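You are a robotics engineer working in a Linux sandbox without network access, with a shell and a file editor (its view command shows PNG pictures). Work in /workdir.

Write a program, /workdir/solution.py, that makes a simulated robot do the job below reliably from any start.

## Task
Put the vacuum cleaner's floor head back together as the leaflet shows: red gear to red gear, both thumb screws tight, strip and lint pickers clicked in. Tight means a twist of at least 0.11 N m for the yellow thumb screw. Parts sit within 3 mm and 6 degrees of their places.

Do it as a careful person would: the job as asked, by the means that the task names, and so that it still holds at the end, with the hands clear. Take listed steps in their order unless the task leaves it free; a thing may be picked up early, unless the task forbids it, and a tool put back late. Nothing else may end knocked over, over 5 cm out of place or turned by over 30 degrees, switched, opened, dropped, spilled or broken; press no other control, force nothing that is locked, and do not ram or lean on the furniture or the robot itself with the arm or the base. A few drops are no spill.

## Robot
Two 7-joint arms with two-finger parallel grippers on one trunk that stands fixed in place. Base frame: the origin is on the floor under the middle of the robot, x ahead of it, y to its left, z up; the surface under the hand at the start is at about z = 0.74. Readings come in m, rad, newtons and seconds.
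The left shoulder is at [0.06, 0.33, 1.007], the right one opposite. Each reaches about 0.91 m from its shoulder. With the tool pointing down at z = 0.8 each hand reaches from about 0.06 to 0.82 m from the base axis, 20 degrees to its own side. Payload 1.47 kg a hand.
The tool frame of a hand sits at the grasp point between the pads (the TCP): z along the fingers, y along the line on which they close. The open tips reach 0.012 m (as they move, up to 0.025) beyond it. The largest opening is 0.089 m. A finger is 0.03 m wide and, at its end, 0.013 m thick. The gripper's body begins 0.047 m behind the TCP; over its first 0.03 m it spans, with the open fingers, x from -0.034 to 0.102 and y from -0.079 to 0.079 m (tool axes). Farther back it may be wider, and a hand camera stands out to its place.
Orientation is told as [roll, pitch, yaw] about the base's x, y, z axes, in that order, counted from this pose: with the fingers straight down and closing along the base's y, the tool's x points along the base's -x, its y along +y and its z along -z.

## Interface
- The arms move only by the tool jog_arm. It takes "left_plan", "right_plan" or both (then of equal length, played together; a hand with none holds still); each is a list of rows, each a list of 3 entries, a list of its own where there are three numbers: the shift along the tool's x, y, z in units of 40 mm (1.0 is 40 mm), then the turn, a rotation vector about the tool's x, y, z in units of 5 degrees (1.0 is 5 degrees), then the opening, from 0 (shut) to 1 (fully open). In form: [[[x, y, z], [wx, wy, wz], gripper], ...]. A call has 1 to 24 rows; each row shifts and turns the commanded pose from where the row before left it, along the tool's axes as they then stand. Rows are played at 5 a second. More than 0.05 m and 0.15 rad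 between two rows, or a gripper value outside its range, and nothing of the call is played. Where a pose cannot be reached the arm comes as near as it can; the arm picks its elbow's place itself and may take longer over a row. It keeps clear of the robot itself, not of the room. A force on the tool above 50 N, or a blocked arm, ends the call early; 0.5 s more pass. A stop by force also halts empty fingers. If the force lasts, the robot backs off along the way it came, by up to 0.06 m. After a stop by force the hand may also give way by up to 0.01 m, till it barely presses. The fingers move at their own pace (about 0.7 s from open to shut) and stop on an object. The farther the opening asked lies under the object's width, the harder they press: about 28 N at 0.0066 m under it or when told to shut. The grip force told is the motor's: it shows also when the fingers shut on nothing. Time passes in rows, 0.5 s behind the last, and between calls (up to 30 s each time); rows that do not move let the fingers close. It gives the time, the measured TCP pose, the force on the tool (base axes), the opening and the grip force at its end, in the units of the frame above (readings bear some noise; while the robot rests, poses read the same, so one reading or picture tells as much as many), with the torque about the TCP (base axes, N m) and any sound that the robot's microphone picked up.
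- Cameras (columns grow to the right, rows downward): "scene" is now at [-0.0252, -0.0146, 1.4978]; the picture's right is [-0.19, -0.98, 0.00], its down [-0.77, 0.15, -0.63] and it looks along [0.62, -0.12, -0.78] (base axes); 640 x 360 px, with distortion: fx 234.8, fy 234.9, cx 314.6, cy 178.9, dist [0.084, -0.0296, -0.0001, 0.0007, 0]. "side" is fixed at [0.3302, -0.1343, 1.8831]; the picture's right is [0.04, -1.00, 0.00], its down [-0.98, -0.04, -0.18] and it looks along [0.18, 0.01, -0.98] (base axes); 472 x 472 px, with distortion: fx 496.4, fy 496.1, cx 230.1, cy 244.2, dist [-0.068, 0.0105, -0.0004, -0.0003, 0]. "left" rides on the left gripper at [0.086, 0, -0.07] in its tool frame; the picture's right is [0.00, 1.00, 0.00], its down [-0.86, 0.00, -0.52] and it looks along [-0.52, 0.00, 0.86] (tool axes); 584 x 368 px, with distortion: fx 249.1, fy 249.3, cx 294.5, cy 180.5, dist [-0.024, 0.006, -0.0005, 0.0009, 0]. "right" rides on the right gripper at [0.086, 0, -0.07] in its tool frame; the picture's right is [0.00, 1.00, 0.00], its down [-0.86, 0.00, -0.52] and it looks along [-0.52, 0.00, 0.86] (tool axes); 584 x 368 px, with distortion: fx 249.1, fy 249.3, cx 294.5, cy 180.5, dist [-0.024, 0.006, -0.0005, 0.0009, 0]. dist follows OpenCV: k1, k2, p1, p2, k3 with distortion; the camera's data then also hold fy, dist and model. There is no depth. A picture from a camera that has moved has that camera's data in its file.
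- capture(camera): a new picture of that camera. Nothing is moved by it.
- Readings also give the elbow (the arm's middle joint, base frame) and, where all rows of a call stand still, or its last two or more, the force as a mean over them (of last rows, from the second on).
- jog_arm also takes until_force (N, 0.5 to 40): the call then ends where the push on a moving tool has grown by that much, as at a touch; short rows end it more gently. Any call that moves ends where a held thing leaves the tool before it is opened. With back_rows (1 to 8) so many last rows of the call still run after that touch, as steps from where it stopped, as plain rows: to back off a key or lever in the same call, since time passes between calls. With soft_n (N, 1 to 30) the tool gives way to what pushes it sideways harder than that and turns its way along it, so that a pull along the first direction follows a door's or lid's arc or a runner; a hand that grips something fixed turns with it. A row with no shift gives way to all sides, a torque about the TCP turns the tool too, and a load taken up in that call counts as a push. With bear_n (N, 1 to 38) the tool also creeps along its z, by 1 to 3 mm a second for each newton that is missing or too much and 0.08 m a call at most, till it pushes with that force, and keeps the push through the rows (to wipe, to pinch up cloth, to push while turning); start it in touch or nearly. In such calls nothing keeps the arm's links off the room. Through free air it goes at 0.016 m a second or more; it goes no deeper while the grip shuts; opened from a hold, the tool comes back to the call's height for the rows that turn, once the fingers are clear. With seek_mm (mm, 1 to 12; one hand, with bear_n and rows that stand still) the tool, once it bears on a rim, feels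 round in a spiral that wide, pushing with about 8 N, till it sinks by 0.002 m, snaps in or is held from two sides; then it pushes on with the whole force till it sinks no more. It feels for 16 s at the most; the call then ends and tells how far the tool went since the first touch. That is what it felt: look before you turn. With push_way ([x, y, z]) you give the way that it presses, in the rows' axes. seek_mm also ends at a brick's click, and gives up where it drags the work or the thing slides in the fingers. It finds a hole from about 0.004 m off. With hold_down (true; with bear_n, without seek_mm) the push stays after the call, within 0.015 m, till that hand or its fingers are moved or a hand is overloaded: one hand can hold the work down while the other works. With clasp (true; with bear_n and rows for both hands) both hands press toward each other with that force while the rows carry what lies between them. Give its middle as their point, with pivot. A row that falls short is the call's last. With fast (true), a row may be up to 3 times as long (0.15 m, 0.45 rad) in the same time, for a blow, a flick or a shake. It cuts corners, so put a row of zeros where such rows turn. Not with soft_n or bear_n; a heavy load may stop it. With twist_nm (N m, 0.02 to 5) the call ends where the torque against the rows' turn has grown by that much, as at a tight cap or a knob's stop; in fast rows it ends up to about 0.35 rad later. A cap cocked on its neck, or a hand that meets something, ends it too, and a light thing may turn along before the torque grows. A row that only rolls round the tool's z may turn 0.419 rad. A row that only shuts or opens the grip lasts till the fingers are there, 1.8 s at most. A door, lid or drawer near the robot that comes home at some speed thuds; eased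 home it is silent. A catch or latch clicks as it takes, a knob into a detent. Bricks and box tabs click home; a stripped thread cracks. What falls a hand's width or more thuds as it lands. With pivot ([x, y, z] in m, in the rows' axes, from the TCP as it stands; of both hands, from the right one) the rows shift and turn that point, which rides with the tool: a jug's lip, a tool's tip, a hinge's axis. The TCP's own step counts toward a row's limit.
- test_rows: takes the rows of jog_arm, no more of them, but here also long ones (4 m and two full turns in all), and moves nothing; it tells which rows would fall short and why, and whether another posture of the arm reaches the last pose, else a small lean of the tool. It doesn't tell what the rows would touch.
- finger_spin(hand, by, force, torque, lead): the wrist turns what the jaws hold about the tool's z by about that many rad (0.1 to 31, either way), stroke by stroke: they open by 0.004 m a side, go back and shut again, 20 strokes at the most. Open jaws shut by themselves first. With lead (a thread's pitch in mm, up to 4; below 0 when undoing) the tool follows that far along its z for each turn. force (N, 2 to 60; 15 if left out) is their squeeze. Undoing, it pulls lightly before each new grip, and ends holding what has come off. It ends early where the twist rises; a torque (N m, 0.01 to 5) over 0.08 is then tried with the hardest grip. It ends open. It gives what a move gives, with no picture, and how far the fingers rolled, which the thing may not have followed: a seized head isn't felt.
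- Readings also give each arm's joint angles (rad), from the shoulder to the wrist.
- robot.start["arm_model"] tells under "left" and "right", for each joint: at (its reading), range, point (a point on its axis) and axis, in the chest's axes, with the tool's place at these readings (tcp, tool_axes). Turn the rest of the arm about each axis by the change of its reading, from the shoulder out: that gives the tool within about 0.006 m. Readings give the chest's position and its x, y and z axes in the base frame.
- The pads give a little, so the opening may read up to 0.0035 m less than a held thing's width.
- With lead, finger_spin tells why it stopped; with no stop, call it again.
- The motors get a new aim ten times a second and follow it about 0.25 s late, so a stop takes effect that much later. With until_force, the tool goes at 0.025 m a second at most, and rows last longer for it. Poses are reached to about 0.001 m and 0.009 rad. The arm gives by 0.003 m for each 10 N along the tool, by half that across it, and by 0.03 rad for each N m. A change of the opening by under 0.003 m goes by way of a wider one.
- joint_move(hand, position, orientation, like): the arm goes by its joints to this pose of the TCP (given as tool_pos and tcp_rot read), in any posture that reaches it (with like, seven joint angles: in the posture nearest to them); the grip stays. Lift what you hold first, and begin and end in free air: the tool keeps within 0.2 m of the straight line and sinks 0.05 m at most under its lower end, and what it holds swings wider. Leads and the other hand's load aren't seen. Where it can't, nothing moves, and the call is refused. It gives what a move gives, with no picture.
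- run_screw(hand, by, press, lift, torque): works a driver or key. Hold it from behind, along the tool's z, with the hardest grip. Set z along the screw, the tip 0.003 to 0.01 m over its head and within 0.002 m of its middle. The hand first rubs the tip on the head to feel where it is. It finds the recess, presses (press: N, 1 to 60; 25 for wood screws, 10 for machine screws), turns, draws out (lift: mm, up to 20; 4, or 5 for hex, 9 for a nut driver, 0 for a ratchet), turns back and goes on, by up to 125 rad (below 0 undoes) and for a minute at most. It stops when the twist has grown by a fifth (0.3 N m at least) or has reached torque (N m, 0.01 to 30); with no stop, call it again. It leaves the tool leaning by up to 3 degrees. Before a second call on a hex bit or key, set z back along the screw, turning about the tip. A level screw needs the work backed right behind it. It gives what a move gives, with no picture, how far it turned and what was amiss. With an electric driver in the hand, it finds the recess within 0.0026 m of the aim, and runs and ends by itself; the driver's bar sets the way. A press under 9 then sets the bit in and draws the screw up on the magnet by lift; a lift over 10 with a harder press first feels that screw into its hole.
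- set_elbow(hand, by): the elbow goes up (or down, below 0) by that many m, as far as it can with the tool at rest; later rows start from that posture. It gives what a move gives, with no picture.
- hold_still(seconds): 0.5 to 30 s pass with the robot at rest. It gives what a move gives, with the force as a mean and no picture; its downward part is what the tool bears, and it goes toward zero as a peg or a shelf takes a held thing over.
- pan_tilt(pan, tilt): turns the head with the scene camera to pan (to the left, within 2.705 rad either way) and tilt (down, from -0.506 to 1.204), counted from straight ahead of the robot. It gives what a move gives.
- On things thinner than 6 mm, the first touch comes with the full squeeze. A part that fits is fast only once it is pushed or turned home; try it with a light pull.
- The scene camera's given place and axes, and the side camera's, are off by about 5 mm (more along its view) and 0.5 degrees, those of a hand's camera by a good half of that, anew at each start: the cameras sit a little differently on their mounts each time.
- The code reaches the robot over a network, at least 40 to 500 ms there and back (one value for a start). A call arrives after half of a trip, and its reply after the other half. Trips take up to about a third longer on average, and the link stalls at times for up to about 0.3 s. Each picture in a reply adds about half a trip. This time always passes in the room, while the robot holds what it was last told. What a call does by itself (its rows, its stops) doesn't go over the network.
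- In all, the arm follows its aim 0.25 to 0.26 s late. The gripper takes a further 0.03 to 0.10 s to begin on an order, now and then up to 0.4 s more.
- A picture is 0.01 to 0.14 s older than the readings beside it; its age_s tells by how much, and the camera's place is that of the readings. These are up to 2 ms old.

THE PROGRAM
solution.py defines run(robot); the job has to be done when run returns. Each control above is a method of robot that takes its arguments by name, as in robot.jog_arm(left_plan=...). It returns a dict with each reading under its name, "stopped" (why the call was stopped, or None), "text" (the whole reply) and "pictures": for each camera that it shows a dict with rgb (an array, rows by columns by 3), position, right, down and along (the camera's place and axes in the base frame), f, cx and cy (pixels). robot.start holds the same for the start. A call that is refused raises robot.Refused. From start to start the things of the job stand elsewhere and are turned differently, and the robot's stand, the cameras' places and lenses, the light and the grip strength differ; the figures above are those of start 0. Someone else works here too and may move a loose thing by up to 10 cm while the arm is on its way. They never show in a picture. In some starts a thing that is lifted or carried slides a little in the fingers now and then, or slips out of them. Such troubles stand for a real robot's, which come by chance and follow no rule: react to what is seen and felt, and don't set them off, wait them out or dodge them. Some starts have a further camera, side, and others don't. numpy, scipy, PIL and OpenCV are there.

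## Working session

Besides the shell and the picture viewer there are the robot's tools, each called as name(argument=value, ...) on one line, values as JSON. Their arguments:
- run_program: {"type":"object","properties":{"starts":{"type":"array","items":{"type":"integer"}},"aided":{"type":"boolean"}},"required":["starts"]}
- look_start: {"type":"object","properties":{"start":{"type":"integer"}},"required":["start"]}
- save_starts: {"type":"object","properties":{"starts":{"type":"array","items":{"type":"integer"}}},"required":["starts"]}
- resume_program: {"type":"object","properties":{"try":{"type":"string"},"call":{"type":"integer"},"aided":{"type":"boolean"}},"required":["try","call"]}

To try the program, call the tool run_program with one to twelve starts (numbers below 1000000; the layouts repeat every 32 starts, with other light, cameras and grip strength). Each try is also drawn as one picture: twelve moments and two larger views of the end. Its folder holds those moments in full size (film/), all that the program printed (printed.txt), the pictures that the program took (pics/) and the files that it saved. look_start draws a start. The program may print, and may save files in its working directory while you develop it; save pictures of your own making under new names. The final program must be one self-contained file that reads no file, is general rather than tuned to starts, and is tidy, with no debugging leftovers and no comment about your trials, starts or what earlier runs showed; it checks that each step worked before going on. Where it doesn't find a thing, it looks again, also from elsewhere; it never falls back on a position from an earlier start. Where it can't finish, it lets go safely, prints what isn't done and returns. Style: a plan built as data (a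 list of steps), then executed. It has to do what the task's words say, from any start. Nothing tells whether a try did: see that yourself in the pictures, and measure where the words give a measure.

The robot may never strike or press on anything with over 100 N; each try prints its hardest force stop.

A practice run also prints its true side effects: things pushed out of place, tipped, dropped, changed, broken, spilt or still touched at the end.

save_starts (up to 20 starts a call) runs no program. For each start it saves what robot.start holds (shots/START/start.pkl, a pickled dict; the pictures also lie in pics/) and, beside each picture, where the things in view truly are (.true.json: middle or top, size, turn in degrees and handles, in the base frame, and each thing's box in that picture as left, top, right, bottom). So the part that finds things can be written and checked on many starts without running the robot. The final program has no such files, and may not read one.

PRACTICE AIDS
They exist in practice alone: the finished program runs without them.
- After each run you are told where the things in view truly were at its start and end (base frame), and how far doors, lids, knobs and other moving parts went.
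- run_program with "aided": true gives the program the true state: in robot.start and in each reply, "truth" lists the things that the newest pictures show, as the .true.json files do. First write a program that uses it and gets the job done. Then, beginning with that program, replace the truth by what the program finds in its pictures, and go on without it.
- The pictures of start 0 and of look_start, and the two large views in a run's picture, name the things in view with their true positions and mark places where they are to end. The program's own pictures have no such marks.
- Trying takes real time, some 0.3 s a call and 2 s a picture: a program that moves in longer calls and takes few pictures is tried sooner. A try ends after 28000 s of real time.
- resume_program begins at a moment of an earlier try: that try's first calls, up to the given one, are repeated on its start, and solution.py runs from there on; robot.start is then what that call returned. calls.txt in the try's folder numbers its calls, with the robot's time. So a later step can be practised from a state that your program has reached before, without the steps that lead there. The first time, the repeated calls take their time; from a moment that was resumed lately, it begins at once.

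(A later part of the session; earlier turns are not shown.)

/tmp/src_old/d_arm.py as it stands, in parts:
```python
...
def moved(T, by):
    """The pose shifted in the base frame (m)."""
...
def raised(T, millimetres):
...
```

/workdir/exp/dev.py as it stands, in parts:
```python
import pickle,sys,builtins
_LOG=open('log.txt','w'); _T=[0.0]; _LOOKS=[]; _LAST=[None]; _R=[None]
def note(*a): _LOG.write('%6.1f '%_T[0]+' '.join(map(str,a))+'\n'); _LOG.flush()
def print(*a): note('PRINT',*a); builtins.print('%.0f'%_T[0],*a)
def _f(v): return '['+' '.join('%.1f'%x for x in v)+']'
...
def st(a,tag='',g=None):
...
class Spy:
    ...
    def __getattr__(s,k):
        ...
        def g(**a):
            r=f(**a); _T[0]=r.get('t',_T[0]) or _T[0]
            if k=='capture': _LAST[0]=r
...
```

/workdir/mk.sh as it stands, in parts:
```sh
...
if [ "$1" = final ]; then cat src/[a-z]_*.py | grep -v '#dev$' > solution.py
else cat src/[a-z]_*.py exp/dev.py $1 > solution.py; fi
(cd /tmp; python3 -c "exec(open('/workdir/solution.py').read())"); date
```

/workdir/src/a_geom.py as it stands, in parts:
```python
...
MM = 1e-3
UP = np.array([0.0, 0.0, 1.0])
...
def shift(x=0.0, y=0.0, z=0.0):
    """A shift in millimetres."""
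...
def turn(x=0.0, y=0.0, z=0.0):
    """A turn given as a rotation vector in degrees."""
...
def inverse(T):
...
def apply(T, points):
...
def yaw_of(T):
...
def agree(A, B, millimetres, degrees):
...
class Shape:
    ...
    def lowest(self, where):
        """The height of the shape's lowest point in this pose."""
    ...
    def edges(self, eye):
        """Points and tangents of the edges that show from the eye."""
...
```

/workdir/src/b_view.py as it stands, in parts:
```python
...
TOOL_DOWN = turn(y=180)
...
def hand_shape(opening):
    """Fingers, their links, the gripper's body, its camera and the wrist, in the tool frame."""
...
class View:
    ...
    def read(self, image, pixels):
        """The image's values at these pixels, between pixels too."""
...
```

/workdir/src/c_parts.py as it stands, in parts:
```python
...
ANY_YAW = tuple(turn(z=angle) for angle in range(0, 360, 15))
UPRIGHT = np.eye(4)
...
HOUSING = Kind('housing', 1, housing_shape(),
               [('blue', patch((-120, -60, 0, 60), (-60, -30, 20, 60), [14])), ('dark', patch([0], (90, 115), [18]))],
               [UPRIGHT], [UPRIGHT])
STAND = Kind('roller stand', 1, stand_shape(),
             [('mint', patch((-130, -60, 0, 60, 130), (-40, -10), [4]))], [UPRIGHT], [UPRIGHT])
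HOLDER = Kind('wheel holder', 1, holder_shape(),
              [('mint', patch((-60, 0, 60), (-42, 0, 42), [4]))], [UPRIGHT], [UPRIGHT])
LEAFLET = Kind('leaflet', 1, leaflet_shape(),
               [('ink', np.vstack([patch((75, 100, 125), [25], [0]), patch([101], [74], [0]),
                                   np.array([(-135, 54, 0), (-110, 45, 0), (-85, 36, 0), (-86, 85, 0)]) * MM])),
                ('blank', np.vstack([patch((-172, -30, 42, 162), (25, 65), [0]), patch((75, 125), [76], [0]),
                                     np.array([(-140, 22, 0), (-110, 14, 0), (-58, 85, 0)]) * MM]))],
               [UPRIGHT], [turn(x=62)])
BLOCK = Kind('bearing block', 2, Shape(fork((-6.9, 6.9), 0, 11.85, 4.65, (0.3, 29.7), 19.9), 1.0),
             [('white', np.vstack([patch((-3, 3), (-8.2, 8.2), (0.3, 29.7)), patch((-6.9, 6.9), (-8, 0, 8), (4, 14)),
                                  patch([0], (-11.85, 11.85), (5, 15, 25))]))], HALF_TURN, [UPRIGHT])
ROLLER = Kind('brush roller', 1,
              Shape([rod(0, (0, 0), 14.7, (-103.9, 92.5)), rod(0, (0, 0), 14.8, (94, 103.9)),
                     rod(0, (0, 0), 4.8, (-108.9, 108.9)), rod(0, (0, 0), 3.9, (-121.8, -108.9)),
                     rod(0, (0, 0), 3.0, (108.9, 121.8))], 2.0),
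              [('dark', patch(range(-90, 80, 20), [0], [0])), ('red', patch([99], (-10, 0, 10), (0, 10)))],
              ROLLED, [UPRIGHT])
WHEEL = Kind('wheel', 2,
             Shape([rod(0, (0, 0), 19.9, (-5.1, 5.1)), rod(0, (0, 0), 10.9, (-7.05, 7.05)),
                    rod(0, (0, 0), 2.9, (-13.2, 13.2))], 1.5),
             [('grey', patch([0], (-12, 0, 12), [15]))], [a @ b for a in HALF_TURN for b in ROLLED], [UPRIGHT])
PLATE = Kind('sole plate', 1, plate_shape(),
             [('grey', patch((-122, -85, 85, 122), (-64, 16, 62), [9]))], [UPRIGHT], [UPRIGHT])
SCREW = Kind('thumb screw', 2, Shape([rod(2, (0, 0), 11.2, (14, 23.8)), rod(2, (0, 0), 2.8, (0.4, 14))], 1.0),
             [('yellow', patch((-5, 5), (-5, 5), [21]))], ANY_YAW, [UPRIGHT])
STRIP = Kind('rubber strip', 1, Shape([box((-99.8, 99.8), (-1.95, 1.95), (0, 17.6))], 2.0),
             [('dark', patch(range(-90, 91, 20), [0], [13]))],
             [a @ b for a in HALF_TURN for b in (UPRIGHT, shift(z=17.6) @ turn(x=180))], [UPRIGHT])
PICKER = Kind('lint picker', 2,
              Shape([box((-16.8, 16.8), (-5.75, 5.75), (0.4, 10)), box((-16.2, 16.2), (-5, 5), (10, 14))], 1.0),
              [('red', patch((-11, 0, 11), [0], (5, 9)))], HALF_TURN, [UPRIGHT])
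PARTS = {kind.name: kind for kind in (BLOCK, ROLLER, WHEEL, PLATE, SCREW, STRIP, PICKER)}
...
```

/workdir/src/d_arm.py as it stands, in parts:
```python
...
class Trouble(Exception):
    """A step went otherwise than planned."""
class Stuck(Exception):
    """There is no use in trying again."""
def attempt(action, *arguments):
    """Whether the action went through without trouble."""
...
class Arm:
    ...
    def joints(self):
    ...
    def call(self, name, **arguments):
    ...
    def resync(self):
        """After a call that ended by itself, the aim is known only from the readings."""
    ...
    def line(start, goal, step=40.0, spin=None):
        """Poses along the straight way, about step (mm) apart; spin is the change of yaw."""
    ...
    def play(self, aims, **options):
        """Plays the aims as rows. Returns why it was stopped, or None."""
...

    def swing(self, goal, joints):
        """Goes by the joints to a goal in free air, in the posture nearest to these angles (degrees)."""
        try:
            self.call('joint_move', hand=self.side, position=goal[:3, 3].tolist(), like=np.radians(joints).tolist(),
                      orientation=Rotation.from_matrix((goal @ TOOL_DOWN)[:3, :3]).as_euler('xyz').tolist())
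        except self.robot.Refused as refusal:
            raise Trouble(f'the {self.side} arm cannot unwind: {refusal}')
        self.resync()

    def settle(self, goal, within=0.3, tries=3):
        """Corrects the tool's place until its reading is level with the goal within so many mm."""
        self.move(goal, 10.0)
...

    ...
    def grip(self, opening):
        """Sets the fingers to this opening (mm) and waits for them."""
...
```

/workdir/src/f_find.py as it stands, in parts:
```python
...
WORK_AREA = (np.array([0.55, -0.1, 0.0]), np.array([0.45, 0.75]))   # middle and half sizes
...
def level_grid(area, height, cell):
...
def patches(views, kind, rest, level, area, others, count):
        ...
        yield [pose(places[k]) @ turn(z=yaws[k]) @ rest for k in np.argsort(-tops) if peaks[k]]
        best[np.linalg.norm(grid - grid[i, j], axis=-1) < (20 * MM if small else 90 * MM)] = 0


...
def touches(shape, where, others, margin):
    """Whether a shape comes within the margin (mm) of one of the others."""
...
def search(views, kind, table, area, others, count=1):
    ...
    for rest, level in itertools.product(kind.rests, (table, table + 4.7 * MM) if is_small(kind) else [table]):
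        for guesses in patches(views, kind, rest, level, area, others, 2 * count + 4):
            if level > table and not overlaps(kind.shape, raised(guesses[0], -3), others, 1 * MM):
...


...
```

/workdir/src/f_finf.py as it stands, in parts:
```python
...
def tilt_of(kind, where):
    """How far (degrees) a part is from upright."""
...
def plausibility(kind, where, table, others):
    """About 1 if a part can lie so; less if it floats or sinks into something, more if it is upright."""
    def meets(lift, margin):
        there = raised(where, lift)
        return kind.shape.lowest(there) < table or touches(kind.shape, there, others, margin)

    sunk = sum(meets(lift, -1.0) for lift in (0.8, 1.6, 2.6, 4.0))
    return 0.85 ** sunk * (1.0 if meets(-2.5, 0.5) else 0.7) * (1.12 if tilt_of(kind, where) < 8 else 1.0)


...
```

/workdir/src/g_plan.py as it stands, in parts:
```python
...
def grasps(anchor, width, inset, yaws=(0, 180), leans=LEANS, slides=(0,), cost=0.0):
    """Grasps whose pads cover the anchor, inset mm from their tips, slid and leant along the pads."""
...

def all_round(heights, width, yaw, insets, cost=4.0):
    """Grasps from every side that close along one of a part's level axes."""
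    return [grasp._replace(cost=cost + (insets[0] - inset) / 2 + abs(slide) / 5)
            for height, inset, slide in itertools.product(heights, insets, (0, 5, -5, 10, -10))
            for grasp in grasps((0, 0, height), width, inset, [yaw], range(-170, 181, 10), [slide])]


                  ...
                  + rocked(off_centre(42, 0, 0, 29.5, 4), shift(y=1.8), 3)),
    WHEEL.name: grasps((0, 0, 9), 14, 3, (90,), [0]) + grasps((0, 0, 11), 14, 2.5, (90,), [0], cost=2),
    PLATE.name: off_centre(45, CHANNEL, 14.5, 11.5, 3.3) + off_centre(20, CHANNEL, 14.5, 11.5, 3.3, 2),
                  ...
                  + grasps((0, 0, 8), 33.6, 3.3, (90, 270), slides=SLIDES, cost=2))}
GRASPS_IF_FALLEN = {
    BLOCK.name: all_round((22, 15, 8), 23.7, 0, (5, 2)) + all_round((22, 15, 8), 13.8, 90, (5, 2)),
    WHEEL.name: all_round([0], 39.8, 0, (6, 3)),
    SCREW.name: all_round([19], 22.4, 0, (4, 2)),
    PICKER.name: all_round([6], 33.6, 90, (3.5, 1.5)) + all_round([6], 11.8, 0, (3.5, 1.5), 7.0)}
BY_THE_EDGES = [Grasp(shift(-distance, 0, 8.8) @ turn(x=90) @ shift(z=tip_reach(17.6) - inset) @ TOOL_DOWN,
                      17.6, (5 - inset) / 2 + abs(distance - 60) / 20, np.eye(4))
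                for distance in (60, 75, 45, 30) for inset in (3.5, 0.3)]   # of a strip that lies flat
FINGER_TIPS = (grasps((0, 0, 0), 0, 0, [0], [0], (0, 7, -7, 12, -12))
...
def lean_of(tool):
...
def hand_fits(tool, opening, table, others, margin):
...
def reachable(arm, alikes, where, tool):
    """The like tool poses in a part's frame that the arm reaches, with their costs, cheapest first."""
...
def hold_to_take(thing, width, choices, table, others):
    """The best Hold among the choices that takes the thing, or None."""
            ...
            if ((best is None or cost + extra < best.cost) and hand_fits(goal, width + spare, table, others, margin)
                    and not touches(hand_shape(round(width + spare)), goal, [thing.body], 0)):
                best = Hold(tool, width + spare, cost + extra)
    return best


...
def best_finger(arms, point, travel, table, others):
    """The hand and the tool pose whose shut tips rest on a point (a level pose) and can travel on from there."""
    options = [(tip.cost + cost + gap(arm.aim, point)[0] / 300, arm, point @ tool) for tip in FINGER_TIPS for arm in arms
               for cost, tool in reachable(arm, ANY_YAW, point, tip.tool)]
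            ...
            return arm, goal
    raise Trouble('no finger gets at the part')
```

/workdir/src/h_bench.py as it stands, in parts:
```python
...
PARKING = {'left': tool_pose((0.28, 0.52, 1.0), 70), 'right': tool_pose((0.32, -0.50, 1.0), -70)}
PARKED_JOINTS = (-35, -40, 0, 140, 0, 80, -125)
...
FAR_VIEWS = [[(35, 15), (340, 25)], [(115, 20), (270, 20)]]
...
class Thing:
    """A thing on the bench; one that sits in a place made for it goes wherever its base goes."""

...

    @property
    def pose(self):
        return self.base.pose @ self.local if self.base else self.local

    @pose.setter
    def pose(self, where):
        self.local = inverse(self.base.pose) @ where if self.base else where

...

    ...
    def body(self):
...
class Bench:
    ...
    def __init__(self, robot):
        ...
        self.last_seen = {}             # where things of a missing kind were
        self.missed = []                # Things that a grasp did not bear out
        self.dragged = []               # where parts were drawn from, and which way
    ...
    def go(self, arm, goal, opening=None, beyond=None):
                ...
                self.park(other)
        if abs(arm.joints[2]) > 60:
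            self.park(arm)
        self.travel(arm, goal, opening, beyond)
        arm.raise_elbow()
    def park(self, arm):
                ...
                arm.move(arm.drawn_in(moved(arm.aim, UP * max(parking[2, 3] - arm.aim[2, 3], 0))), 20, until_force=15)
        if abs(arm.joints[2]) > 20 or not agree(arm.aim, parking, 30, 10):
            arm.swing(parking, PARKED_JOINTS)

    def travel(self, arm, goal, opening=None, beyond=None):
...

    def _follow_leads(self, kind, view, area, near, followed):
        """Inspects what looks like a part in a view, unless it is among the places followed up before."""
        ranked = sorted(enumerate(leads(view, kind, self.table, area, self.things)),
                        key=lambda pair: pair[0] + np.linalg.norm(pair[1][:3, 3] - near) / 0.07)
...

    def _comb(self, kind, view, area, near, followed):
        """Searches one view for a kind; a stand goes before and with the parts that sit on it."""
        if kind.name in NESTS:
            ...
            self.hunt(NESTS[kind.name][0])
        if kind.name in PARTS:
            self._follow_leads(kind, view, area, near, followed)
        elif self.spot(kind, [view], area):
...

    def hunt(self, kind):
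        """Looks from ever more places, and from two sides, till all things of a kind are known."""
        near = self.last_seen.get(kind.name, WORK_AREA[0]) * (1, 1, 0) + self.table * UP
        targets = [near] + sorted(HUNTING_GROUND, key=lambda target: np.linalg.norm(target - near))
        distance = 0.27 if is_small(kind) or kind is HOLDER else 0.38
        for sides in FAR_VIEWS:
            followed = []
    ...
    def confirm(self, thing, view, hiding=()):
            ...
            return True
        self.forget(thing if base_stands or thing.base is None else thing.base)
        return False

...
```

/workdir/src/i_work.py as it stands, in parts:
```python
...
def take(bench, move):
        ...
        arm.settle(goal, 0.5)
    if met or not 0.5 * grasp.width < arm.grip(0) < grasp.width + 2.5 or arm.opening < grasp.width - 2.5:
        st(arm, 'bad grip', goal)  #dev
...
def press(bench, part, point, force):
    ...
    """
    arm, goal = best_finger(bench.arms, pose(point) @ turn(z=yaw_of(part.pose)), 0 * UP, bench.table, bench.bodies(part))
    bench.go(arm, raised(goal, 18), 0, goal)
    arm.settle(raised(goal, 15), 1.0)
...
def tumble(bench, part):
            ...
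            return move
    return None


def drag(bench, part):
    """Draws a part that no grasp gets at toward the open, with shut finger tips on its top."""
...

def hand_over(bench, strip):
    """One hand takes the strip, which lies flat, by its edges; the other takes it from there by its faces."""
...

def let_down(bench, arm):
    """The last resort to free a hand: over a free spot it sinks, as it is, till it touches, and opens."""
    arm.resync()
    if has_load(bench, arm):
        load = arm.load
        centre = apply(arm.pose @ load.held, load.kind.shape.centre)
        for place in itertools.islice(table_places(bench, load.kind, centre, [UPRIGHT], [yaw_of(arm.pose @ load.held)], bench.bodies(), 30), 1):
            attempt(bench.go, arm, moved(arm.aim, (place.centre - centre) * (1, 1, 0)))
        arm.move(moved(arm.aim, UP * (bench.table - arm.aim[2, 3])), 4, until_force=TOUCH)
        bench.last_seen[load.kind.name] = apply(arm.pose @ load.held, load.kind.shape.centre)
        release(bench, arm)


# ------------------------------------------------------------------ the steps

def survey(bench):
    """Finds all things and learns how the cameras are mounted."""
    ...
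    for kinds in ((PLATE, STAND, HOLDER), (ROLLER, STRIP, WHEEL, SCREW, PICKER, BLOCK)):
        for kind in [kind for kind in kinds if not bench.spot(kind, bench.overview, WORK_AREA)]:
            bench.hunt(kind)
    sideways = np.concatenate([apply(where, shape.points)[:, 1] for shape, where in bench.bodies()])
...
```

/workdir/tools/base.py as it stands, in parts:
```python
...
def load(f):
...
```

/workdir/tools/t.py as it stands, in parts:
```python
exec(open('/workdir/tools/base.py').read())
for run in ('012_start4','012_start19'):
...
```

```bash
cd /workdir && cat > /tmp/e.py <<'E'
exec(open('/workdir/tools/sub.py').read())
H='src/h_bench.py'; W='src/i_work.py'; G='src/g_plan.py'; F='src/f_find.py'; FF='src/f_finf.py'; A='src/d_arm.py'
sub(F,"""        best[np.linalg.norm(grid - grid[i, j], axis=-1) < (20 * MM if small else 90 * MM)] = 0
""","""        ridges = cv2.connectedComponents((best > 0.6 * best[i, j]).astype(np.uint8))[1]
        best[(ridges == ridges[i, j]) & small] = 0
        best[np.linalg.norm(grid - grid[i, j], axis=-1) < (20 * MM if small else 90 * MM)] = 0
""")
sub(F,"2 * count + 4)","3 * count + 4)")
sub(FF,"""    def meets(lift, margin):
        there = raised(where, lift)
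        return kind.shape.lowest(there) < table or touches(kind.shape, there, others, margin)

    sunk = sum(meets(lift, -1.0) for lift in (0.8, 1.6, 2.6, 4.0))
    return 0.85 ** sunk * (1.0 if meets(-2.5, 0.5) else 0.7) * (1.12 if tilt_of(kind, where) < 8 else 1.0)
""","""    bearers = [body for body in others if body[0] is not LEAFLET.shape]

    def meets(lift, margin):
        there = raised(where, lift)
        return kind.shape.lowest(there) < table or touches(kind.shape, there, bearers, margin)

    sunk = sum(meets(lift, -1.0) for lift in (0.8, 1.6, 2.6, 4.0))
    floating = sum(not meets(-depth, 0.5) for depth in (2.5, 10.0))
    return 0.85 ** sunk * 0.7 ** floating * (1.12 if tilt_of(kind, where) < 8 else 1.0)
""")
# hunting
sub(H,"""    def _comb(self, kind, view, area, near, followed):
        \"\"\"Searches one view for a kind; a stand goes before and with the parts that sit on it.\"\"\"""","""    def _comb(self, kind, view, area, near, followed, upright):
        \"\"\"Searches one view for a kind; a stand goes before and with the parts that sit on it.\"\"\"""")
sub(H,"""        if kind.name in PARTS:
            self._follow_leads""","""        if kind.name in PARTS and not upright:
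            self._follow_leads""")
sub(H,"""    def hunt(self, kind):
        \"\"\"Looks from ever more places, and from two sides, till all things of a kind are known.\"\"\"
""","""    def hunt(self, kind, untouched=False):
        \"\"\"Looks from ever more places, and from two sides, till all things of a kind are known.

        Parts that are still untouched are first looked for as standing upright.
        \"\"\"
""")
sub(H,"for sides in FAR_VIEWS:","for sides, upright in zip(FAR_VIEWS, (untouched, False)):")
sub(H,"near, followed)\n        if self.missing(kind):\n            raise Stuck","near, followed, upright)\n        if self.missing(kind):\n            raise Stuck")
sub(W,"""not bench.spot(kind, bench.overview, WORK_AREA)]:
            bench.hunt(kind)""","""not bench.spot(kind, bench.overview, WORK_AREA)]:
            bench.hunt(kind, untouched=True)""")
sub(H,"""        self.forget(thing if base_stands or thing.base is None else thing.base)
""","""        self.missed.append(Thing(thing.kind, thing.pose))
        self.forget(thing if base_stands or thing.base is None else thing.base)
""")
sub(H,"# Things that a grasp did not bear out","# Things that a close look or a grasp did not bear out")
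# unwinding
between(A,"    def swing(","    def settle(",'''    def swing(self, goal, joints):
        """Goes, if it can, by the joints to a goal in free air, in the posture nearest to these angles (degrees)."""
        try:
            self.call('joint_move', hand=self.side, position=goal[:3, 3].tolist(), like=np.radians(joints).tolist(),
                      orientation=Rotation.from_matrix((goal @ TOOL_DOWN)[:3, :3]).as_euler('xyz').tolist())
            self.resync()
        except self.robot.Refused:
            note('NO SWING', _f(self.joints))  #dev
            pass

''')
sub(A,"""    @property
    def force(self):""","""    @property
    def wound(self):
        \"\"\"Whether the upper arm has turned so far that its joints limit the reach.\"\"\"
        return abs(self.joints[2]) > 60

    @property
    def force(self):""")
sub(H,"""        if abs(arm.joints[2]) > 60:
            self.park(arm)
""","""        if arm.wound and not arm.load:
            self.park(arm)
            arm.shunned = [goal for goal in arm.shunned if not any(goal is one for one in arm.unwound)]
""".replace("            arm.shunned = [goal for goal in arm.shunned if not any(goal is one for one in arm.unwound)]\n",""))
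sub(H,"""        if abs(arm.joints[2]) > 20 or not agree(arm.aim, parking, 30, 10):
            arm.swing(parking, PARKED_JOINTS)
""","""        if arm.wound:
            arm.shunned = []
        if abs(arm.joints[2]) > 20 or not agree(arm.aim, parking, 30, 10):
            arm.swing(parking, PARKED_JOINTS)
        if not agree(arm.aim, parking, 150, 180):
            raise Trouble(f'the {arm.side} hand does not get out of the way')
""")
# grasps
sub(G,"""def all_round(heights, width, yaw, insets, cost=4.0):
    \"\"\"Grasps from every side that close along one of a part's level axes.\"\"\"
    return [grasp._replace(cost=cost + (insets[0] - inset) / 2 + abs(slide) / 5)
            for height, inset, slide in itertools.product(heights, insets, (0, 5, -5, 10, -10))
            for grasp in grasps((0, 0, height), width, inset, [yaw], range(-170, 181, 10), [slide])]
""","""def all_round(heights, width, axis, insets, cost=4.0):
    \"\"\"Grasps from every side that close along one of a part's axes.\"\"\"
    onto = {'x': turn(z=90), 'y': np.eye(4), 'z': turn(x=90)}[axis]
    return [grasp._replace(tool=shift(z=height) @ onto @ grasp.tool, cost=cost + (insets[0] - inset) / 2 + abs(slide) / 5)
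            for height, inset, slide in itertools.product(heights, insets, (0, 5, -5, 10, -10))
            for grasp in grasps((0, 0, 0), width, inset, [0], range(-170, 181, 10), [slide])]
""")
between(G,"GRASPS_IF_FALLEN = {","BY_THE_EDGES","""GRASPS_IF_FALLEN = {
    BLOCK.name: (all_round((22, 15, 8), 23.7, 'y', (5, 2)) + all_round((22, 15, 8), 13.8, 'x', (5, 2))
                 + all_round([15], 29.4, 'z', (4, 1), 7.0)),
    WHEEL.name: all_round([0], 39.8, 'y', (6, 3)),
    SCREW.name: all_round([19], 22.4, 'y', (4, 2)),
    PICKER.name: (all_round([6], 33.6, 'x', (3.5, 1.5)) + all_round([6], 11.8, 'y', (3.5, 1.5), 7.0)
                  + all_round([7.2], 13.6, 'z', (3.5, 1.5), 7.0))}
""")
sub(G,"""                    and not touches(hand_shape(round(width + spare)), goal, [thing.body], 0)):
""","""                    and hand_fits(goal, width + 1, table, others, 0)
                    and not touches(hand_shape(round(width + spare)), goal, [thing.body], 0)):
""")
sub(G,"grasps((0, 0, 9), 14, 3, (90,), [0]) + grasps((0, 0, 11), 14, 2.5, (90,), [0], cost=2)","grasps((0, 0, 9), 14.5, 3, (90,), [0]) + grasps((0, 0, 11), 14.5, 2.5, (90,), [0], cost=2)")
sub(W,"if met or not 0.5 * grasp.width < arm.grip(0) < grasp.width + 2.5 or arm.opening < grasp.width - 2.5:","if met or not -min(2.5, grasp.width / 2) < arm.grip(0) - grasp.width < 1.8:")
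sub(G,'''from there."""
    options = [(tip.cost''','''from there, or None."""
    options = [(tip.cost''')
sub(G,"""    raise Trouble('no finger gets at the part')
""","""    return None
""")
sub(W,"""    arm, goal = best_finger(bench.arms, pose(point) @ turn(z=yaw_of(part.pose)), 0 * UP, bench.table, bench.bodies(part))
""","""    finger = best_finger(bench.arms, pose(point) @ turn(z=yaw_of(part.pose)), 0 * UP, bench.table, bench.bodies(part))
    if not finger:
        return None, 0.0
    arm, goal = finger
""")
between(W,"def drag(","def hand_over(",'''def ways_out(bench, part):
    """Level shifts that would bring a part into the open, the likeliest first."""
    shape, others = part.kind.shape, bench.bodies(part)
    ways = np.array([alike[:3, 0] for alike in ANY_YAW])
    room = np.array([next((far for far in range(4, 44, 4)
                           if touches(shape, moved(raised(part.pose, 2), way * far * MM), others, 0)), 44) for way in ways])
    open_side = room @ ways + 100 * (bench.housing.centre + (0.08, 0, 0) - part.centre)
    merit = room * (1.2 + ways @ open_side / np.linalg.norm(open_side))
    for centre, travel in bench.dragged:
        if np.linalg.norm(centre - part.centre) < 6 * MM:
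            merit[ways @ travel > 0.6 * np.linalg.norm(travel)] *= 0.3
    return [ways[k] * (26 if part.kind is ROLLER else min(room[k] - 3, 22)) * MM for k in np.argsort(-merit)]


def drag(bench, part):
    """Draws a part that no grasp gets at toward the open, with shut finger tips on its top."""
    points = apply(part.pose, part.kind.shape.edges(apply(inverse(part.pose), part.centre + (10, 7, 0)))[0])
    top = points[points[:, 2] > points[:, 2].max() - 2 * MM]
    point = pose((*top.mean(axis=0)[:2], top[:, 2].max())) @ turn(z=yaw_of(bench.housing.pose))
    for travel in ways_out(bench, part)[:12]:
        finger = best_finger(bench.arms, point, travel, bench.table, bench.bodies(part))
        if finger:
            break
    else:
        bench.forget(part)
        raise Trouble(f'no finger gets at the {part.kind.name}')
    arm, goal = finger
    note('DRAG', part.kind.name, arm.side, _f(travel * 1e3), 'lean %.0f' % lean_of(goal))  #dev
    bench.go(arm, raised(goal, 18), 0, goal)
    bench.dragged.append((part.centre, travel))
    bench.forget(part)
    arm.settle(raised(goal, 15), 1.0)
    touched = arm.move(raised(goal, -6), 2, until_force=2)
    st(arm, 'on top', goal)  #dev
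    if touched:
        arm.play(arm.line(arm.aim, moved(arm.aim, travel), 1.2), bear_n=3.5, push_way=(-arm.aim[2, :3]).tolist())
    else:
        bench.missed.append(part)
    st(arm, 'dragged', goal)  #dev
    arm.move(raised(arm.pose, 30), 5)


''')
between(W,"def let_down(","# ------------------------------------------------------------------ the steps",'''def let_down(bench, arm):
    """The last resort to free a hand: over a free spot it sinks, as it is, till it touches, and opens."""
    arm.resync()
    if has_load(bench, arm):
        kind, now = arm.load.kind, arm.pose @ arm.load.held
        centre = apply(now, kind.shape.centre)
        places = table_places(bench, kind, centre, [UPRIGHT], [yaw_of(now)], bench.bodies(), 30)
        goals = [moved(arm.aim, (place.centre - centre) * (1, 1, 0)) for place in itertools.islice(places, 0, 30, 5)]
        any(attempt(bench.go, arm, goal) for goal in goals)
        if not arm.move(moved(arm.aim, UP * (bench.table - arm.aim[2, 3])), 4, until_force=TOUCH):
            raise Stuck(f'there is nothing below to bear the {kind.name}')
        bench.last_seen[kind.name] = apply(arm.pose @ arm.load.held, kind.shape.centre)
        release(bench, arm)


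''')
sub('exp/dev.py',"            r=f(**a);","            if _T[0]>CAP[0]: CAP[0]=1e9; raise Stuck('dev time cap')\n            r=f(**a);")
sub('exp/dev.py',"_LOG=open","CAP=[3200]\n_LOG=open")
E
python3 /tmp/e.py; ./mk.sh;  python3 tools/lint.py | grep -v "unused local\|long"
cat > tools/fake.py <<'E'
exec(open('/workdir/tools/base.py').read())
exec(compile(open('/workdir/src/z_run.py').read(),'z','exec'))
import time
class Rb: pass
SEATINGS=[BLOCKS_IN,ROLLER_IN,WHEELS_IN,PLATE_ON,SCREWS_IN,STRIP_IN,PICKERS_IN]
def fake_bench(s,things=None):
    rb=Rb(); rb.start=pickle.load(open(f'/workdir/shots/{s%32}/start.pkl','rb')); b=Bench(rb)
    for a in b.arms: a.aim=PARKING[a.side]
    if things is None:
        T=survey_views(s)[1] if s<12 else truth_poses(_lay.things(s))
        if 'leaflet' not in T and s!=16: T['leaflet']=[pose((T['roller'][0][0,3]+(.06 if s!=27 else .015),T['roller'][0][1,3]-.05,.74))@turn(z=-90)]
        KK=dict(housing=HOUSING,leaflet=LEAFLET,plate=PLATE,stand=STAND,holder=HOLDER,roller=ROLLER,strip=STRIP,wheel=WHEEL,screw=SCREW,picker=PICKER,block=BLOCK)
        things=[Thing(KK[n],t@KK[n].rests[0]) for n in T for t in T[n]]
    b.things=things
    y=np.concatenate([apply(w,sh.points)[:,1] for sh,w in b.bodies()]); b.span=y.min()-.03,y.max()+.03
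    def free_spots(near):
        grid=level_grid((b.housing.pose[:3,3]+(.1,0,0),(0.11,0.48)),b.table,0.03).reshape(-1,3)
        return [pose(p) for p in grid[np.argsort(np.linalg.norm(grid-near,axis=1))]]
    b.free_spots=free_spots
    return b
def decide(b,part,seats,sg):
    """what advance would do"""
    targets=[Thing(sg.kind,b.housing.pose@x) for x in seats]
    p,target,move=next_move(b,[part],targets,sg.let_go) if len(targets)==1 else min((next_move(b,[part],[t],sg.let_go) for t in targets),key=lambda r:r[2].cost if r[2] else 99)
    det=stopover(b,part,target,sg.let_go) if move is None or move.cost>DIRECT else None
    if det: return 'stop',det
    if move: return 'go',move
    if part.kind is STRIP and tilt_of(STRIP,part.pose)>45:
        o=b.bodies(part)
        if any(hold_to_take(part,g.width,reachable(a,STRIP.alike,part.pose,g.tool),b.table,o) for g in BY_THE_EDGES for a in b.arms): return 'hand',None
    else:
        det=tumble(b,part)
        if det: return 'tumble',det
    pts=apply(part.pose,part.kind.shape.edges(apply(inverse(part.pose),part.centre+(10,7,0)))[0]); top=pts[pts[:,2]>pts[:,2].max()-2*MM]
    point=pose((*top.mean(axis=0)[:2],top[:,2].max()))@turn(z=yaw_of(b.housing.pose))
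    for tr in ways_out(b,part)[:12]:
        if best_finger(b.arms,point,tr,b.table,b.bodies(part)): return 'drag',tr
    return 'NONE',None
def solve(b,part,seats,sg,n=7):
    out=[]
    for _ in range(n):
        what,x=decide(b,part,seats,sg); out.append(what+(f'{x.arm.side[0]}{x.cost:.0f}' if isinstance(x,Move) else ''))
        if what in('go','hand','NONE'): break
        if what=='drag': b.dragged.append((part.centre,x)); part.pose=moved(part.pose,x*(.5 if part.kind is ROLLER else 1))
        else:
            W=x.place.pose; t=tilt_of(part.kind,W)
            if what=='tumble' and t>1:
                ax=W[:3,np.abs(W[2,:3]).argmax()]; ax=ax*np.sign(ax[2]); c=apply(W,part.kind.shape.centre); v=np.cross(ax,UP); v=v/(np.linalg.norm(v)+1e-9)*np.arccos(min(ax[2],1))
                W=pose(c,v)@pose(-c)@W; W=moved(W,UP*(b.table-part.kind.shape.lowest(W)))
            part.base=None; part.pose=W
    return out
E
cat > tools/t_plan.py <<'E'
exec(open('/workdir/tools/fake.py').read())
for s in map(int,sys.argv[1:]):
    b=fake_bench(s); out=[]; t0=time.time()
    for sg in SEATINGS:
        parts=b.all(sg.kind); seats=list(sg.seats)
        if len(parts)<len(seats): out.append(sg.kind.name+'?'); continue
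        while parts:
            tg={Thing(sg.kind,b.housing.pose@x):x for x in seats}
            p,t,m=next_move(b,parts,list(tg),sg.let_go)
            out.append(sg.kind.name.split()[-1][:2]+':'+'>'.join(solve(b,p,[tg[t]],sg)).replace('go',''))
            p.pose=t.pose; parts.remove(p); seats=[x for x in seats if x is not tg[t]]
    print(s,' '.join(out),'%.0fs'%(time.time()-t0),flush=True)
E
cat tools/both.sh; tools/both.sh tools/t_plan.py "$(seq -s' ' 0 2 30)" "$(seq -s' ' 1 2 31)" 2>&1 | sort -n
```

```text
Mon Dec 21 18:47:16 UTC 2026
unused globals ['check_truth', 'run', 'sys']
unused methods []
#!/bin/bash
cd /workdir; export OMP_NUM_THREADS=1 OPENBLAS_NUM_THREADS=1
python3 $1 $2 > view/f1.txt 2>&1 & python3 $1 $3 > view/f2.txt 2>&1; wait; cat view/f1.txt view/f2.txt
0 bl:l1 bl:r1 ro:r2 wh:l1 wh:l2 pl:r0 sc:l0 sc:l6 st:r1 pi:r0 pi:l0 6s
1 bl:l1 bl:l1 ro:r1 wh:r1 wh:l1 pl:r1 sc:l0 sc:l0 st:r0 pi:r0 pi:l0 3s
2 bl:r1 bl:l3 ro:r2 wh:l2 wh:l4 pl:r1 sc:l0 sc:r2 st:r0 pi:l0 pi:r1 6s
3 bl:l1 bl:r6 ro:r0 wh:l1 wh:r1 pl:r0 sc:r0 sc:l5 st:r0 pi:r0 pi:r1 8s
4 bl:l1 bl:r2 ro:r1 wh:r1 wh:r1 pl:r1 sc:r1 sc:stopl10>r0 st:r1 pi:r1 pi:r1 7s
5 bl:r1 bl:l4 ro:r2 wh:l1 wh:r2 pl:r0 sc:l0 sc:r6 st:r0 pi:l0 pi:r0 8s
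6 bl:l1 bl:stopl1>r0 ro:r1 wh:l1 wh:r1 pl:r1 sc:r0 sc:l0 st:r0 pi:r0 pi:l5 11s
7 bl:r1 bl:l1 ro:r4 wh:l1 wh:l1 pl:r1 sc:l0 sc:r0 st:r0 pi:l0 pi:r0 5s
8 bl:r1 bl:stopl12>r0 ro:r2 wh:l1 wh:l3 pl:r0 sc:r0 sc:l2 st:r1 pi:l0 pi:r0 7s
9 bl:l1 bl:r2 ro:r0 wh:l1 wh:r1 pl:r1 sc:r0 sc:l0 st:r0 pi:r0 pi:r0 3s
10 bl:l1 bl:r2 ro:r0 wh:r1 wh:r1 pl:r1 sc:l0 sc:r0 st:r0 pi:l3 pi:l7 5s
11 bl:l1 bl:stopl11>r1 ro:r1 wh:l1 wh:r3 pl:r1 sc:r0 sc:l6 st:r0 pi:r0 pi:r0 8s
12 bl:r1 bl:l1 ro:r1 wh:l1 wh:l1 pl:r0 sc:l0 sc:r0 st:r0 pi:r0 pi:l0 2s
13 bl:l0 bl:NONE ro:r1 wh:r1 wh:l1 pl:r1 sc:r0 sc:l0 st:r0 pi:r0 pi:l8 7s
14 bl:l1 bl:r1 ro:r2 wh:l1 wh:r2 pl:r1 sc:l0 sc:l6 st:r1 pi:l0 pi:r0 5s
15 bl:l1 bl:r1 ro:r0 wh:l1 wh:r1 pl:r1 sc:r0 sc:l0 st:r0 pi:r0 pi:r0 4s
16 bl:l0 bl:r1 ro:r0 wh:l1 wh:l1 pl:r1 sc:l0 sc:l3 st:r0 pi:r0 pi:l1 5s
17 bl:l0 bl:l1 ro:r1 wh:l1 wh:l1 pl:r1 sc:l0 sc:r0 st:r0 pi:r0 pi:l0 3s
18 bl:l1 bl:r2 ro:r3 wh:l1 wh:r4 pl:r1 sc:l0 sc:r0 st:r5 pi:r0 pi:stopl15>r3 10s
19 bl:r0 bl:r2 ro:r0 wh:l1 wh:r1 pl:r1 sc:r0 sc:l0 st:r0 pi:r0 pi:r0 2s
20 bl:r0 bl:l4 ro:r1 wh:l1 wh:l1 pl:r1 sc:r0 sc:l0 st:r0 pi:l0 pi:l1 5s
21 bl:l0 bl:r1 ro:r2 wh:l2 wh:l3 pl:r1 sc:l0 sc:l7 st:r0 pi:l0 pi:r0 6s
22 bl:l2 bl:stopr17>r1 ro:r2 wh:l1 wh:l3 pl:r0 sc:r0 sc:l3 st:r0 pi:r0 pi:r0 9s
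23 bl:r0 bl:l2 ro:r1 wh:l1 wh:l1 pl:r1 sc:r0 sc:l0 st:r0 pi:l1 pi:l3 5s
24 bl:l0 bl:l1 ro:r1 wh:l1 wh:l1 pl:r1 sc:l0 sc:l0 st:r0 pi:l0 pi:l0 3s
25 bl:l0 bl:l2 ro:r3 wh:l1 wh:l1 pl:r0 sc:r0 sc:l3 st:r2 pi:l0 pi:r1 6s
26 bl:r1 bl:r1 ro:r2 wh:l1 wh:l2 pl:r1 sc:l0 sc:l4 st:r1 pi:l0 pi:l4 5s
27 bl:l1 bl:l4 ro:drag>drag>drag>drag>drag>drag>drag wh:l1 wh:l1 pl:r0 sc:l0 sc:r0 st:r1 pi:r0 pi:l0 21s
28 bl:l1 bl:r1 ro:r1 wh:l1 wh:r4 pl:r1 sc:l0 sc:l8 st:r0 pi:r0 pi:l0 7s
29 bl:l0 bl:l8 ro:r1 wh:l1 wh:l3 pl:r0 sc:r0 sc:l2 st:r0 pi:r0 pi:r0 5s
30 bl:l0 bl:r1 ro:r0 wh:l1 wh:r1 pl:r1 sc:r0 sc:l0 st:r0 pi:l0 pi:r0 3s
31 bl:r1 bl:l1 ro:r1 wh:l1 wh:l1 pl:r1 sc:l0 sc:r0 st:r0 pi:l0 pi:r0 3s
```

```bash
cd /workdir && export OMP_NUM_THREADS=1; cat > /tmp/a.py <<'E'
exec(open('/workdir/tools/fake.py').read())
for s in (13,27):
    b=fake_bench(s); print(s,'leaflet' in truth_poses(_lay.things(s)))
    for t in b.things:
        if t.kind in (HOUSING,LEAFLET,BLOCK,ROLLER,STAND): print('  ',t.kind.name,_f(t.pose[:3,3]*1e3),'%.0f'%yaw_of(t.pose),[o.kind.name for o in b.things if o is not t and touches(t.kind.shape,t.pose,[o.body],3)])
L=pickle.load(open('/workdir/runs/018_start13/looks.pkl','rb'))
print([(n,_f(p[:3,3]*1e3)) for n,p,_ in L[13]['things'] if n in('leaflet','bearing block')])
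L=pickle.load(open('/workdir/runs/021_start7/looks.pkl','rb'))
print([(n,_f(p[:3,3]*1e3),round(yaw_of(p))) for n,p,_ in L[13]['things'] if n in('leaflet','brush roller')])
E
python3 /tmp/a.py
```

```text
13 False
   brush roller [755.0 -179.0 770.0] -92 []
   housing [511.8 -191.0 740.0] -98 []
   bearing block [679.0 205.0 740.0] 50 []
   bearing block [829.0 -43.0 740.0] 175 ['leaflet']
   leaflet [815.0 -229.0 740.0] -90 ['bearing block']
27 False
   brush roller [840.0 -30.0 755.0] 89 []
   roller stand [742.0 -75.0 740.0] -85 ['rubber strip']
   housing [531.5 -71.5 740.0] -89 []
   bearing block [525.0 248.0 740.0] -39 []
   bearing block [749.0 153.0 740.0] 1 []
   leaflet [855.0 -80.0 740.0] -90 []
[('leaflet', '[835.3 -299.4 740.0]'), ('bearing block', '[828.3 -44.2 740.0]'), ('bearing block', '[679.1 205.6 740.0]')]
[('leaflet', '[747.6 -167.3 740.0]', -93), ('brush roller', '[730.6 -90.0 755.0]', 91)]
```

run_program(starts=[27,39,45,18])

```text
start 27: the program ran to its end; ended at 862 s after 491 calls; force stops 0; side effects: none; picture: runs/022_start27/film.png
truly, at the start (base frame, m): vacuum head housing middle [0.56, -0.071, 0.757], turned -89.0 degrees; brush roller middle [0.84, -0.03, 0.755], turned 89.0 degrees; sole plate middle [0.577, -0.413, 0.749], turned -118.0 degrees; white bearing block middle [0.749, 0.153, 0.755], turned 1.0 degrees; grey wheel middle [0.679, 0.205, 0.768], turned -90.0 degrees; white bearing block middle [0.525, 0.248, 0.755], turned -39.0 degrees; grey wheel middle [0.679, 0.135, 0.768], turned -90.0 degrees; rubber strip middle [0.712, -0.078, 0.754], turned -85.0 degrees; yellow thumb screw middle [0.523, 0.18, 0.752], turned -79.0 degrees; red lint picker middle [0.438, 0.116, 0.747],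 turned -42.0 degrees; yellow thumb screw middle [0.467, 0.164, 0.752], turned 57.0 degrees; red lint picker middle [0.457, 0.265, 0.747], turned -58.0 degrees; wheel holder middle [0.655, 0.17, 0.755], turned -90.0 degrees; roller stand middle [0.742, -0.075, 0.756], turned -85.0 degrees
truly, at the end (base frame, m): vacuum head housing middle [0.561, -0.072, 0.757], turned -90.0 degrees; brush roller middle [0.848, -0.035, 0.755], turned 89.0 degrees; sole plate middle [0.577, -0.413, 0.749], turned -118.0 degrees; white bearing block middle [0.496, 0.044, 0.759], turned 91.0 degrees; grey wheel middle [0.679, 0.205, 0.768], turned -90.0 degrees; white bearing block middle [0.497, -0.19, 0.759], turned 91.0 degrees; grey wheel middle [0.679, 0.135, 0.768], turned -90.0 degrees; rubber strip middle [0.712, -0.078, 0.754], turned -85.0 degrees; yellow thumb screw middle [0.523, 0.18, 0.752], turned -79.0 degrees; red lint picker middle [0.438, 0.116, 0.747], turned -42.0 degrees; yellow thumb screw middle [0.467, 0.164, 0.752], turned 57.0 degrees; red lint picker middle [0.457, 0.265, 0.747], turned -58.0 degrees
309   no finger gets at the brush roller
357   no finger gets at the brush roller
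408   no finger gets at the brush roller
458   no finger gets at the brush roller
599   the brush roller is not where it was
639   no finger gets at the brush roller
688   no finger gets at the brush roller
735   no finger gets at the brush roller
784   no finger gets at the brush roller
833   no finger gets at the brush roller
857 Not done: roller into the blocks, red gear to red gear; wheels into their forks; sole plate onto the housing; thumb screws in and tight; strip clicked into its channel; lint pickers clicked into their pockets

start 39: the program ran to its end; ended at 1516 s after 759 calls; force stops 0; side effects: none; picture: runs/022_start39/film.png
truly, at the start (base frame, m): vacuum head housing middle [0.459, -0.116, 0.757], turned -91.0 degrees; brush roller middle [0.731, -0.09, 0.755], turned 91.0 degrees; sole plate middle [0.524, -0.445, 0.749], turned 163.0 degrees; white bearing block middle [0.344, 0.252, 0.755], turned 27.0 degrees; grey wheel middle [0.609, 0.17, 0.768], turned -98.0 degrees; white bearing block middle [0.492, 0.16, 0.755], turned 25.0 degrees; grey wheel middle [0.598, 0.101, 0.768], turned -98.0 degrees; rubber strip middle [0.615, -0.156, 0.754], turned -85.0 degrees; yellow thumb screw middle [0.457, 0.091, 0.752], turned 48.0 degrees; red lint picker middle [0.409, 0.124, 0.747], turned -177.0 degrees; yellow thumb screw middle [0.426, 0.317, 0.752], turned 163.0 degrees; red lint picker middle [0.32, -0.019, 0.747], turned 94.0 degrees; wheel holder middle [0.58, 0.139, 0.755], turned -98.0 degrees; roller stand middle [0.645, -0.154, 0.756], turned -85.0 degrees
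truly, at the end (base frame, m): vacuum head housing middle [0.457, -0.116, 0.757], turned -90.0 degrees; brush roller middle [0.392, -0.115, 0.768], turned -90.0 degrees; sole plate middle [0.429, -0.115, 0.776], turned -90.0 degrees; white bearing block middle [0.391, -0.233, 0.759], turned 90.0 degrees; grey wheel middle [0.471, -0.062, 0.77], turned -90.0 degrees; white bearing block middle [0.393, 0.001, 0.759], turned 90.0 degrees; grey wheel middle [0.469, -0.172, 0.77], turned -90.0 degrees; rubber strip middle [0.431, -0.115, 0.786], turned -90.0 degrees; yellow thumb screw middle [0.469, -0.227, 0.775], turned 27.0 degrees; red lint picker middle [0.47, -0.137, 0.784], turned -90.0 degrees; yellow thumb screw middle [0.471, -0.005, 0.775], turned 139.0 degrees; red lint picker middle [0.471, -0.094, 0.784], turned 89.0 degrees
1408   the lint picker does not go in
1507 The floor head is together.

start 45: the program ran to its end; ended at 1435 s after 779 calls; force stops 0; side effects: none; picture: runs/022_start45/film.png
truly, at the start (base frame, m): vacuum head housing middle [0.54, -0.195, 0.757], turned -98.0 degrees; brush roller middle [0.755, -0.179, 0.77], turned -92.0 degrees; sole plate middle [0.576, -0.524, 0.749], turned -16.0 degrees; white bearing block middle [0.679, 0.205, 0.755], turned 50.0 degrees; grey wheel middle [0.653, 0.096, 0.768], turned -111.0 degrees; white bearing block middle [0.829, -0.043, 0.755], turned 175.0 degrees; grey wheel middle [0.627, 0.031, 0.768], turned -111.0 degrees; rubber strip middle [0.703, -0.177, 0.754], turned -92.0 degrees; yellow thumb screw middle [0.457, 0.15, 0.752], turned 93.0 degrees; red lint picker middle [0.776, 0.076, 0.747], turned -9.0 degrees; yellow thumb screw middle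 [0.519, 0.193, 0.752], turned -13.0 degrees; red lint picker middle [0.499, 0.029, 0.747], turned -24.0 degrees; wheel holder middle [0.618, 0.072, 0.755], turned -111.0 degrees; roller stand middle [0.733, -0.178, 0.756], turned -92.0 degrees
truly, at the end (base frame, m): vacuum head housing middle [0.533, -0.196, 0.757], turned -99.0 degrees; brush roller middle [0.469, -0.185, 0.768], turned -100.0 degrees; sole plate middle [0.505, -0.191, 0.776], turned -99.0 degrees; white bearing block middle [0.488, -0.07, 0.759], turned 80.0 degrees; grey wheel middle [0.555, -0.144, 0.77], turned -100.0 degrees; white bearing block middle [0.449, -0.3, 0.759], turned -100.0 degrees; grey wheel middle [0.536, -0.252, 0.77], turned -99.0 degrees; rubber strip middle [0.507, -0.191, 0.786], turned -99.0 degrees; yellow thumb screw middle [0.527, -0.307, 0.775], turned 85.0 degrees; red lint picker middle [0.549, -0.176, 0.784], turned -100.0 degrees; yellow thumb screw middle [0.564, -0.088, 0.775], turned -25.0 degrees; red lint picker middle [0.542, -0.219, 0.784], turned -99.0 degrees
207   the bearing block is not where it was
1312   the left hand was held up on its way: stopped in row 10 (left hand): the held thing left the tool; the commanded pose is now the measured one
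1431 The floor head is together.

start 18: the program ran to its end; ended at 1208 s after 669 calls; force stops 0; side effects: none; picture: runs/022_start18/film.png
truly, at the start (base frame, m): vacuum head housing middle [0.597, -0.153, 0.757], turned -83.0 degrees; brush roller middle [0.811, -0.092, 0.77], turned -95.0 degrees; sole plate middle [0.703, -0.413, 0.749], turned -1.0 degrees; white bearing block middle [0.583, 0.115, 0.755], turned -148.0 degrees; grey wheel middle [0.725, 0.207, 0.768], turned -82.0 degrees; white bearing block middle [0.669, 0.034, 0.755], turned 178.0 degrees; grey wheel middle [0.734, 0.138, 0.768], turned -82.0 degrees; rubber strip middle [0.76, -0.087, 0.754], turned -95.0 degrees; yellow thumb screw middle [0.503, 0.2, 0.752], turned -151.0 degrees; red lint picker middle [0.616, 0.046, 0.747], turned -13.0 degrees; yellow thumb screw middle [0.588, 0.165, 0.752], turned -176.0 degrees; red lint picker middle [0.802, 0.2, 0.747], turned -129.0 degrees
truly, at the end (base frame, m): vacuum head housing middle [0.58, -0.149, 0.757], turned -83.0 degrees; brush roller middle [0.516, -0.156, 0.768], turned -83.0 degrees; sole plate middle [0.552, -0.153, 0.776], turned -83.0 degrees; white bearing block middle [0.53, -0.273, 0.759], turned -83.0 degrees; grey wheel middle [0.586, -0.093, 0.77], turned -83.0 degrees; white bearing block middle [0.501, -0.041, 0.759], turned -83.0 degrees; grey wheel middle [0.6, -0.201, 0.77], turned -83.0 degrees; rubber strip middle [0.554, -0.152, 0.786], turned -83.0 degrees; yellow thumb screw middle [0.607, -0.258, 0.775], turned -159.0 degrees; red lint picker middle [0.596, -0.169, 0.784], turned -83.0 degrees; yellow thumb screw middle [0.58, -0.037, 0.775], turned 157.0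 degrees; red lint picker middle [0.59, -0.126, 0.784], turned 97.0 degrees
1204 The floor head is together.
```

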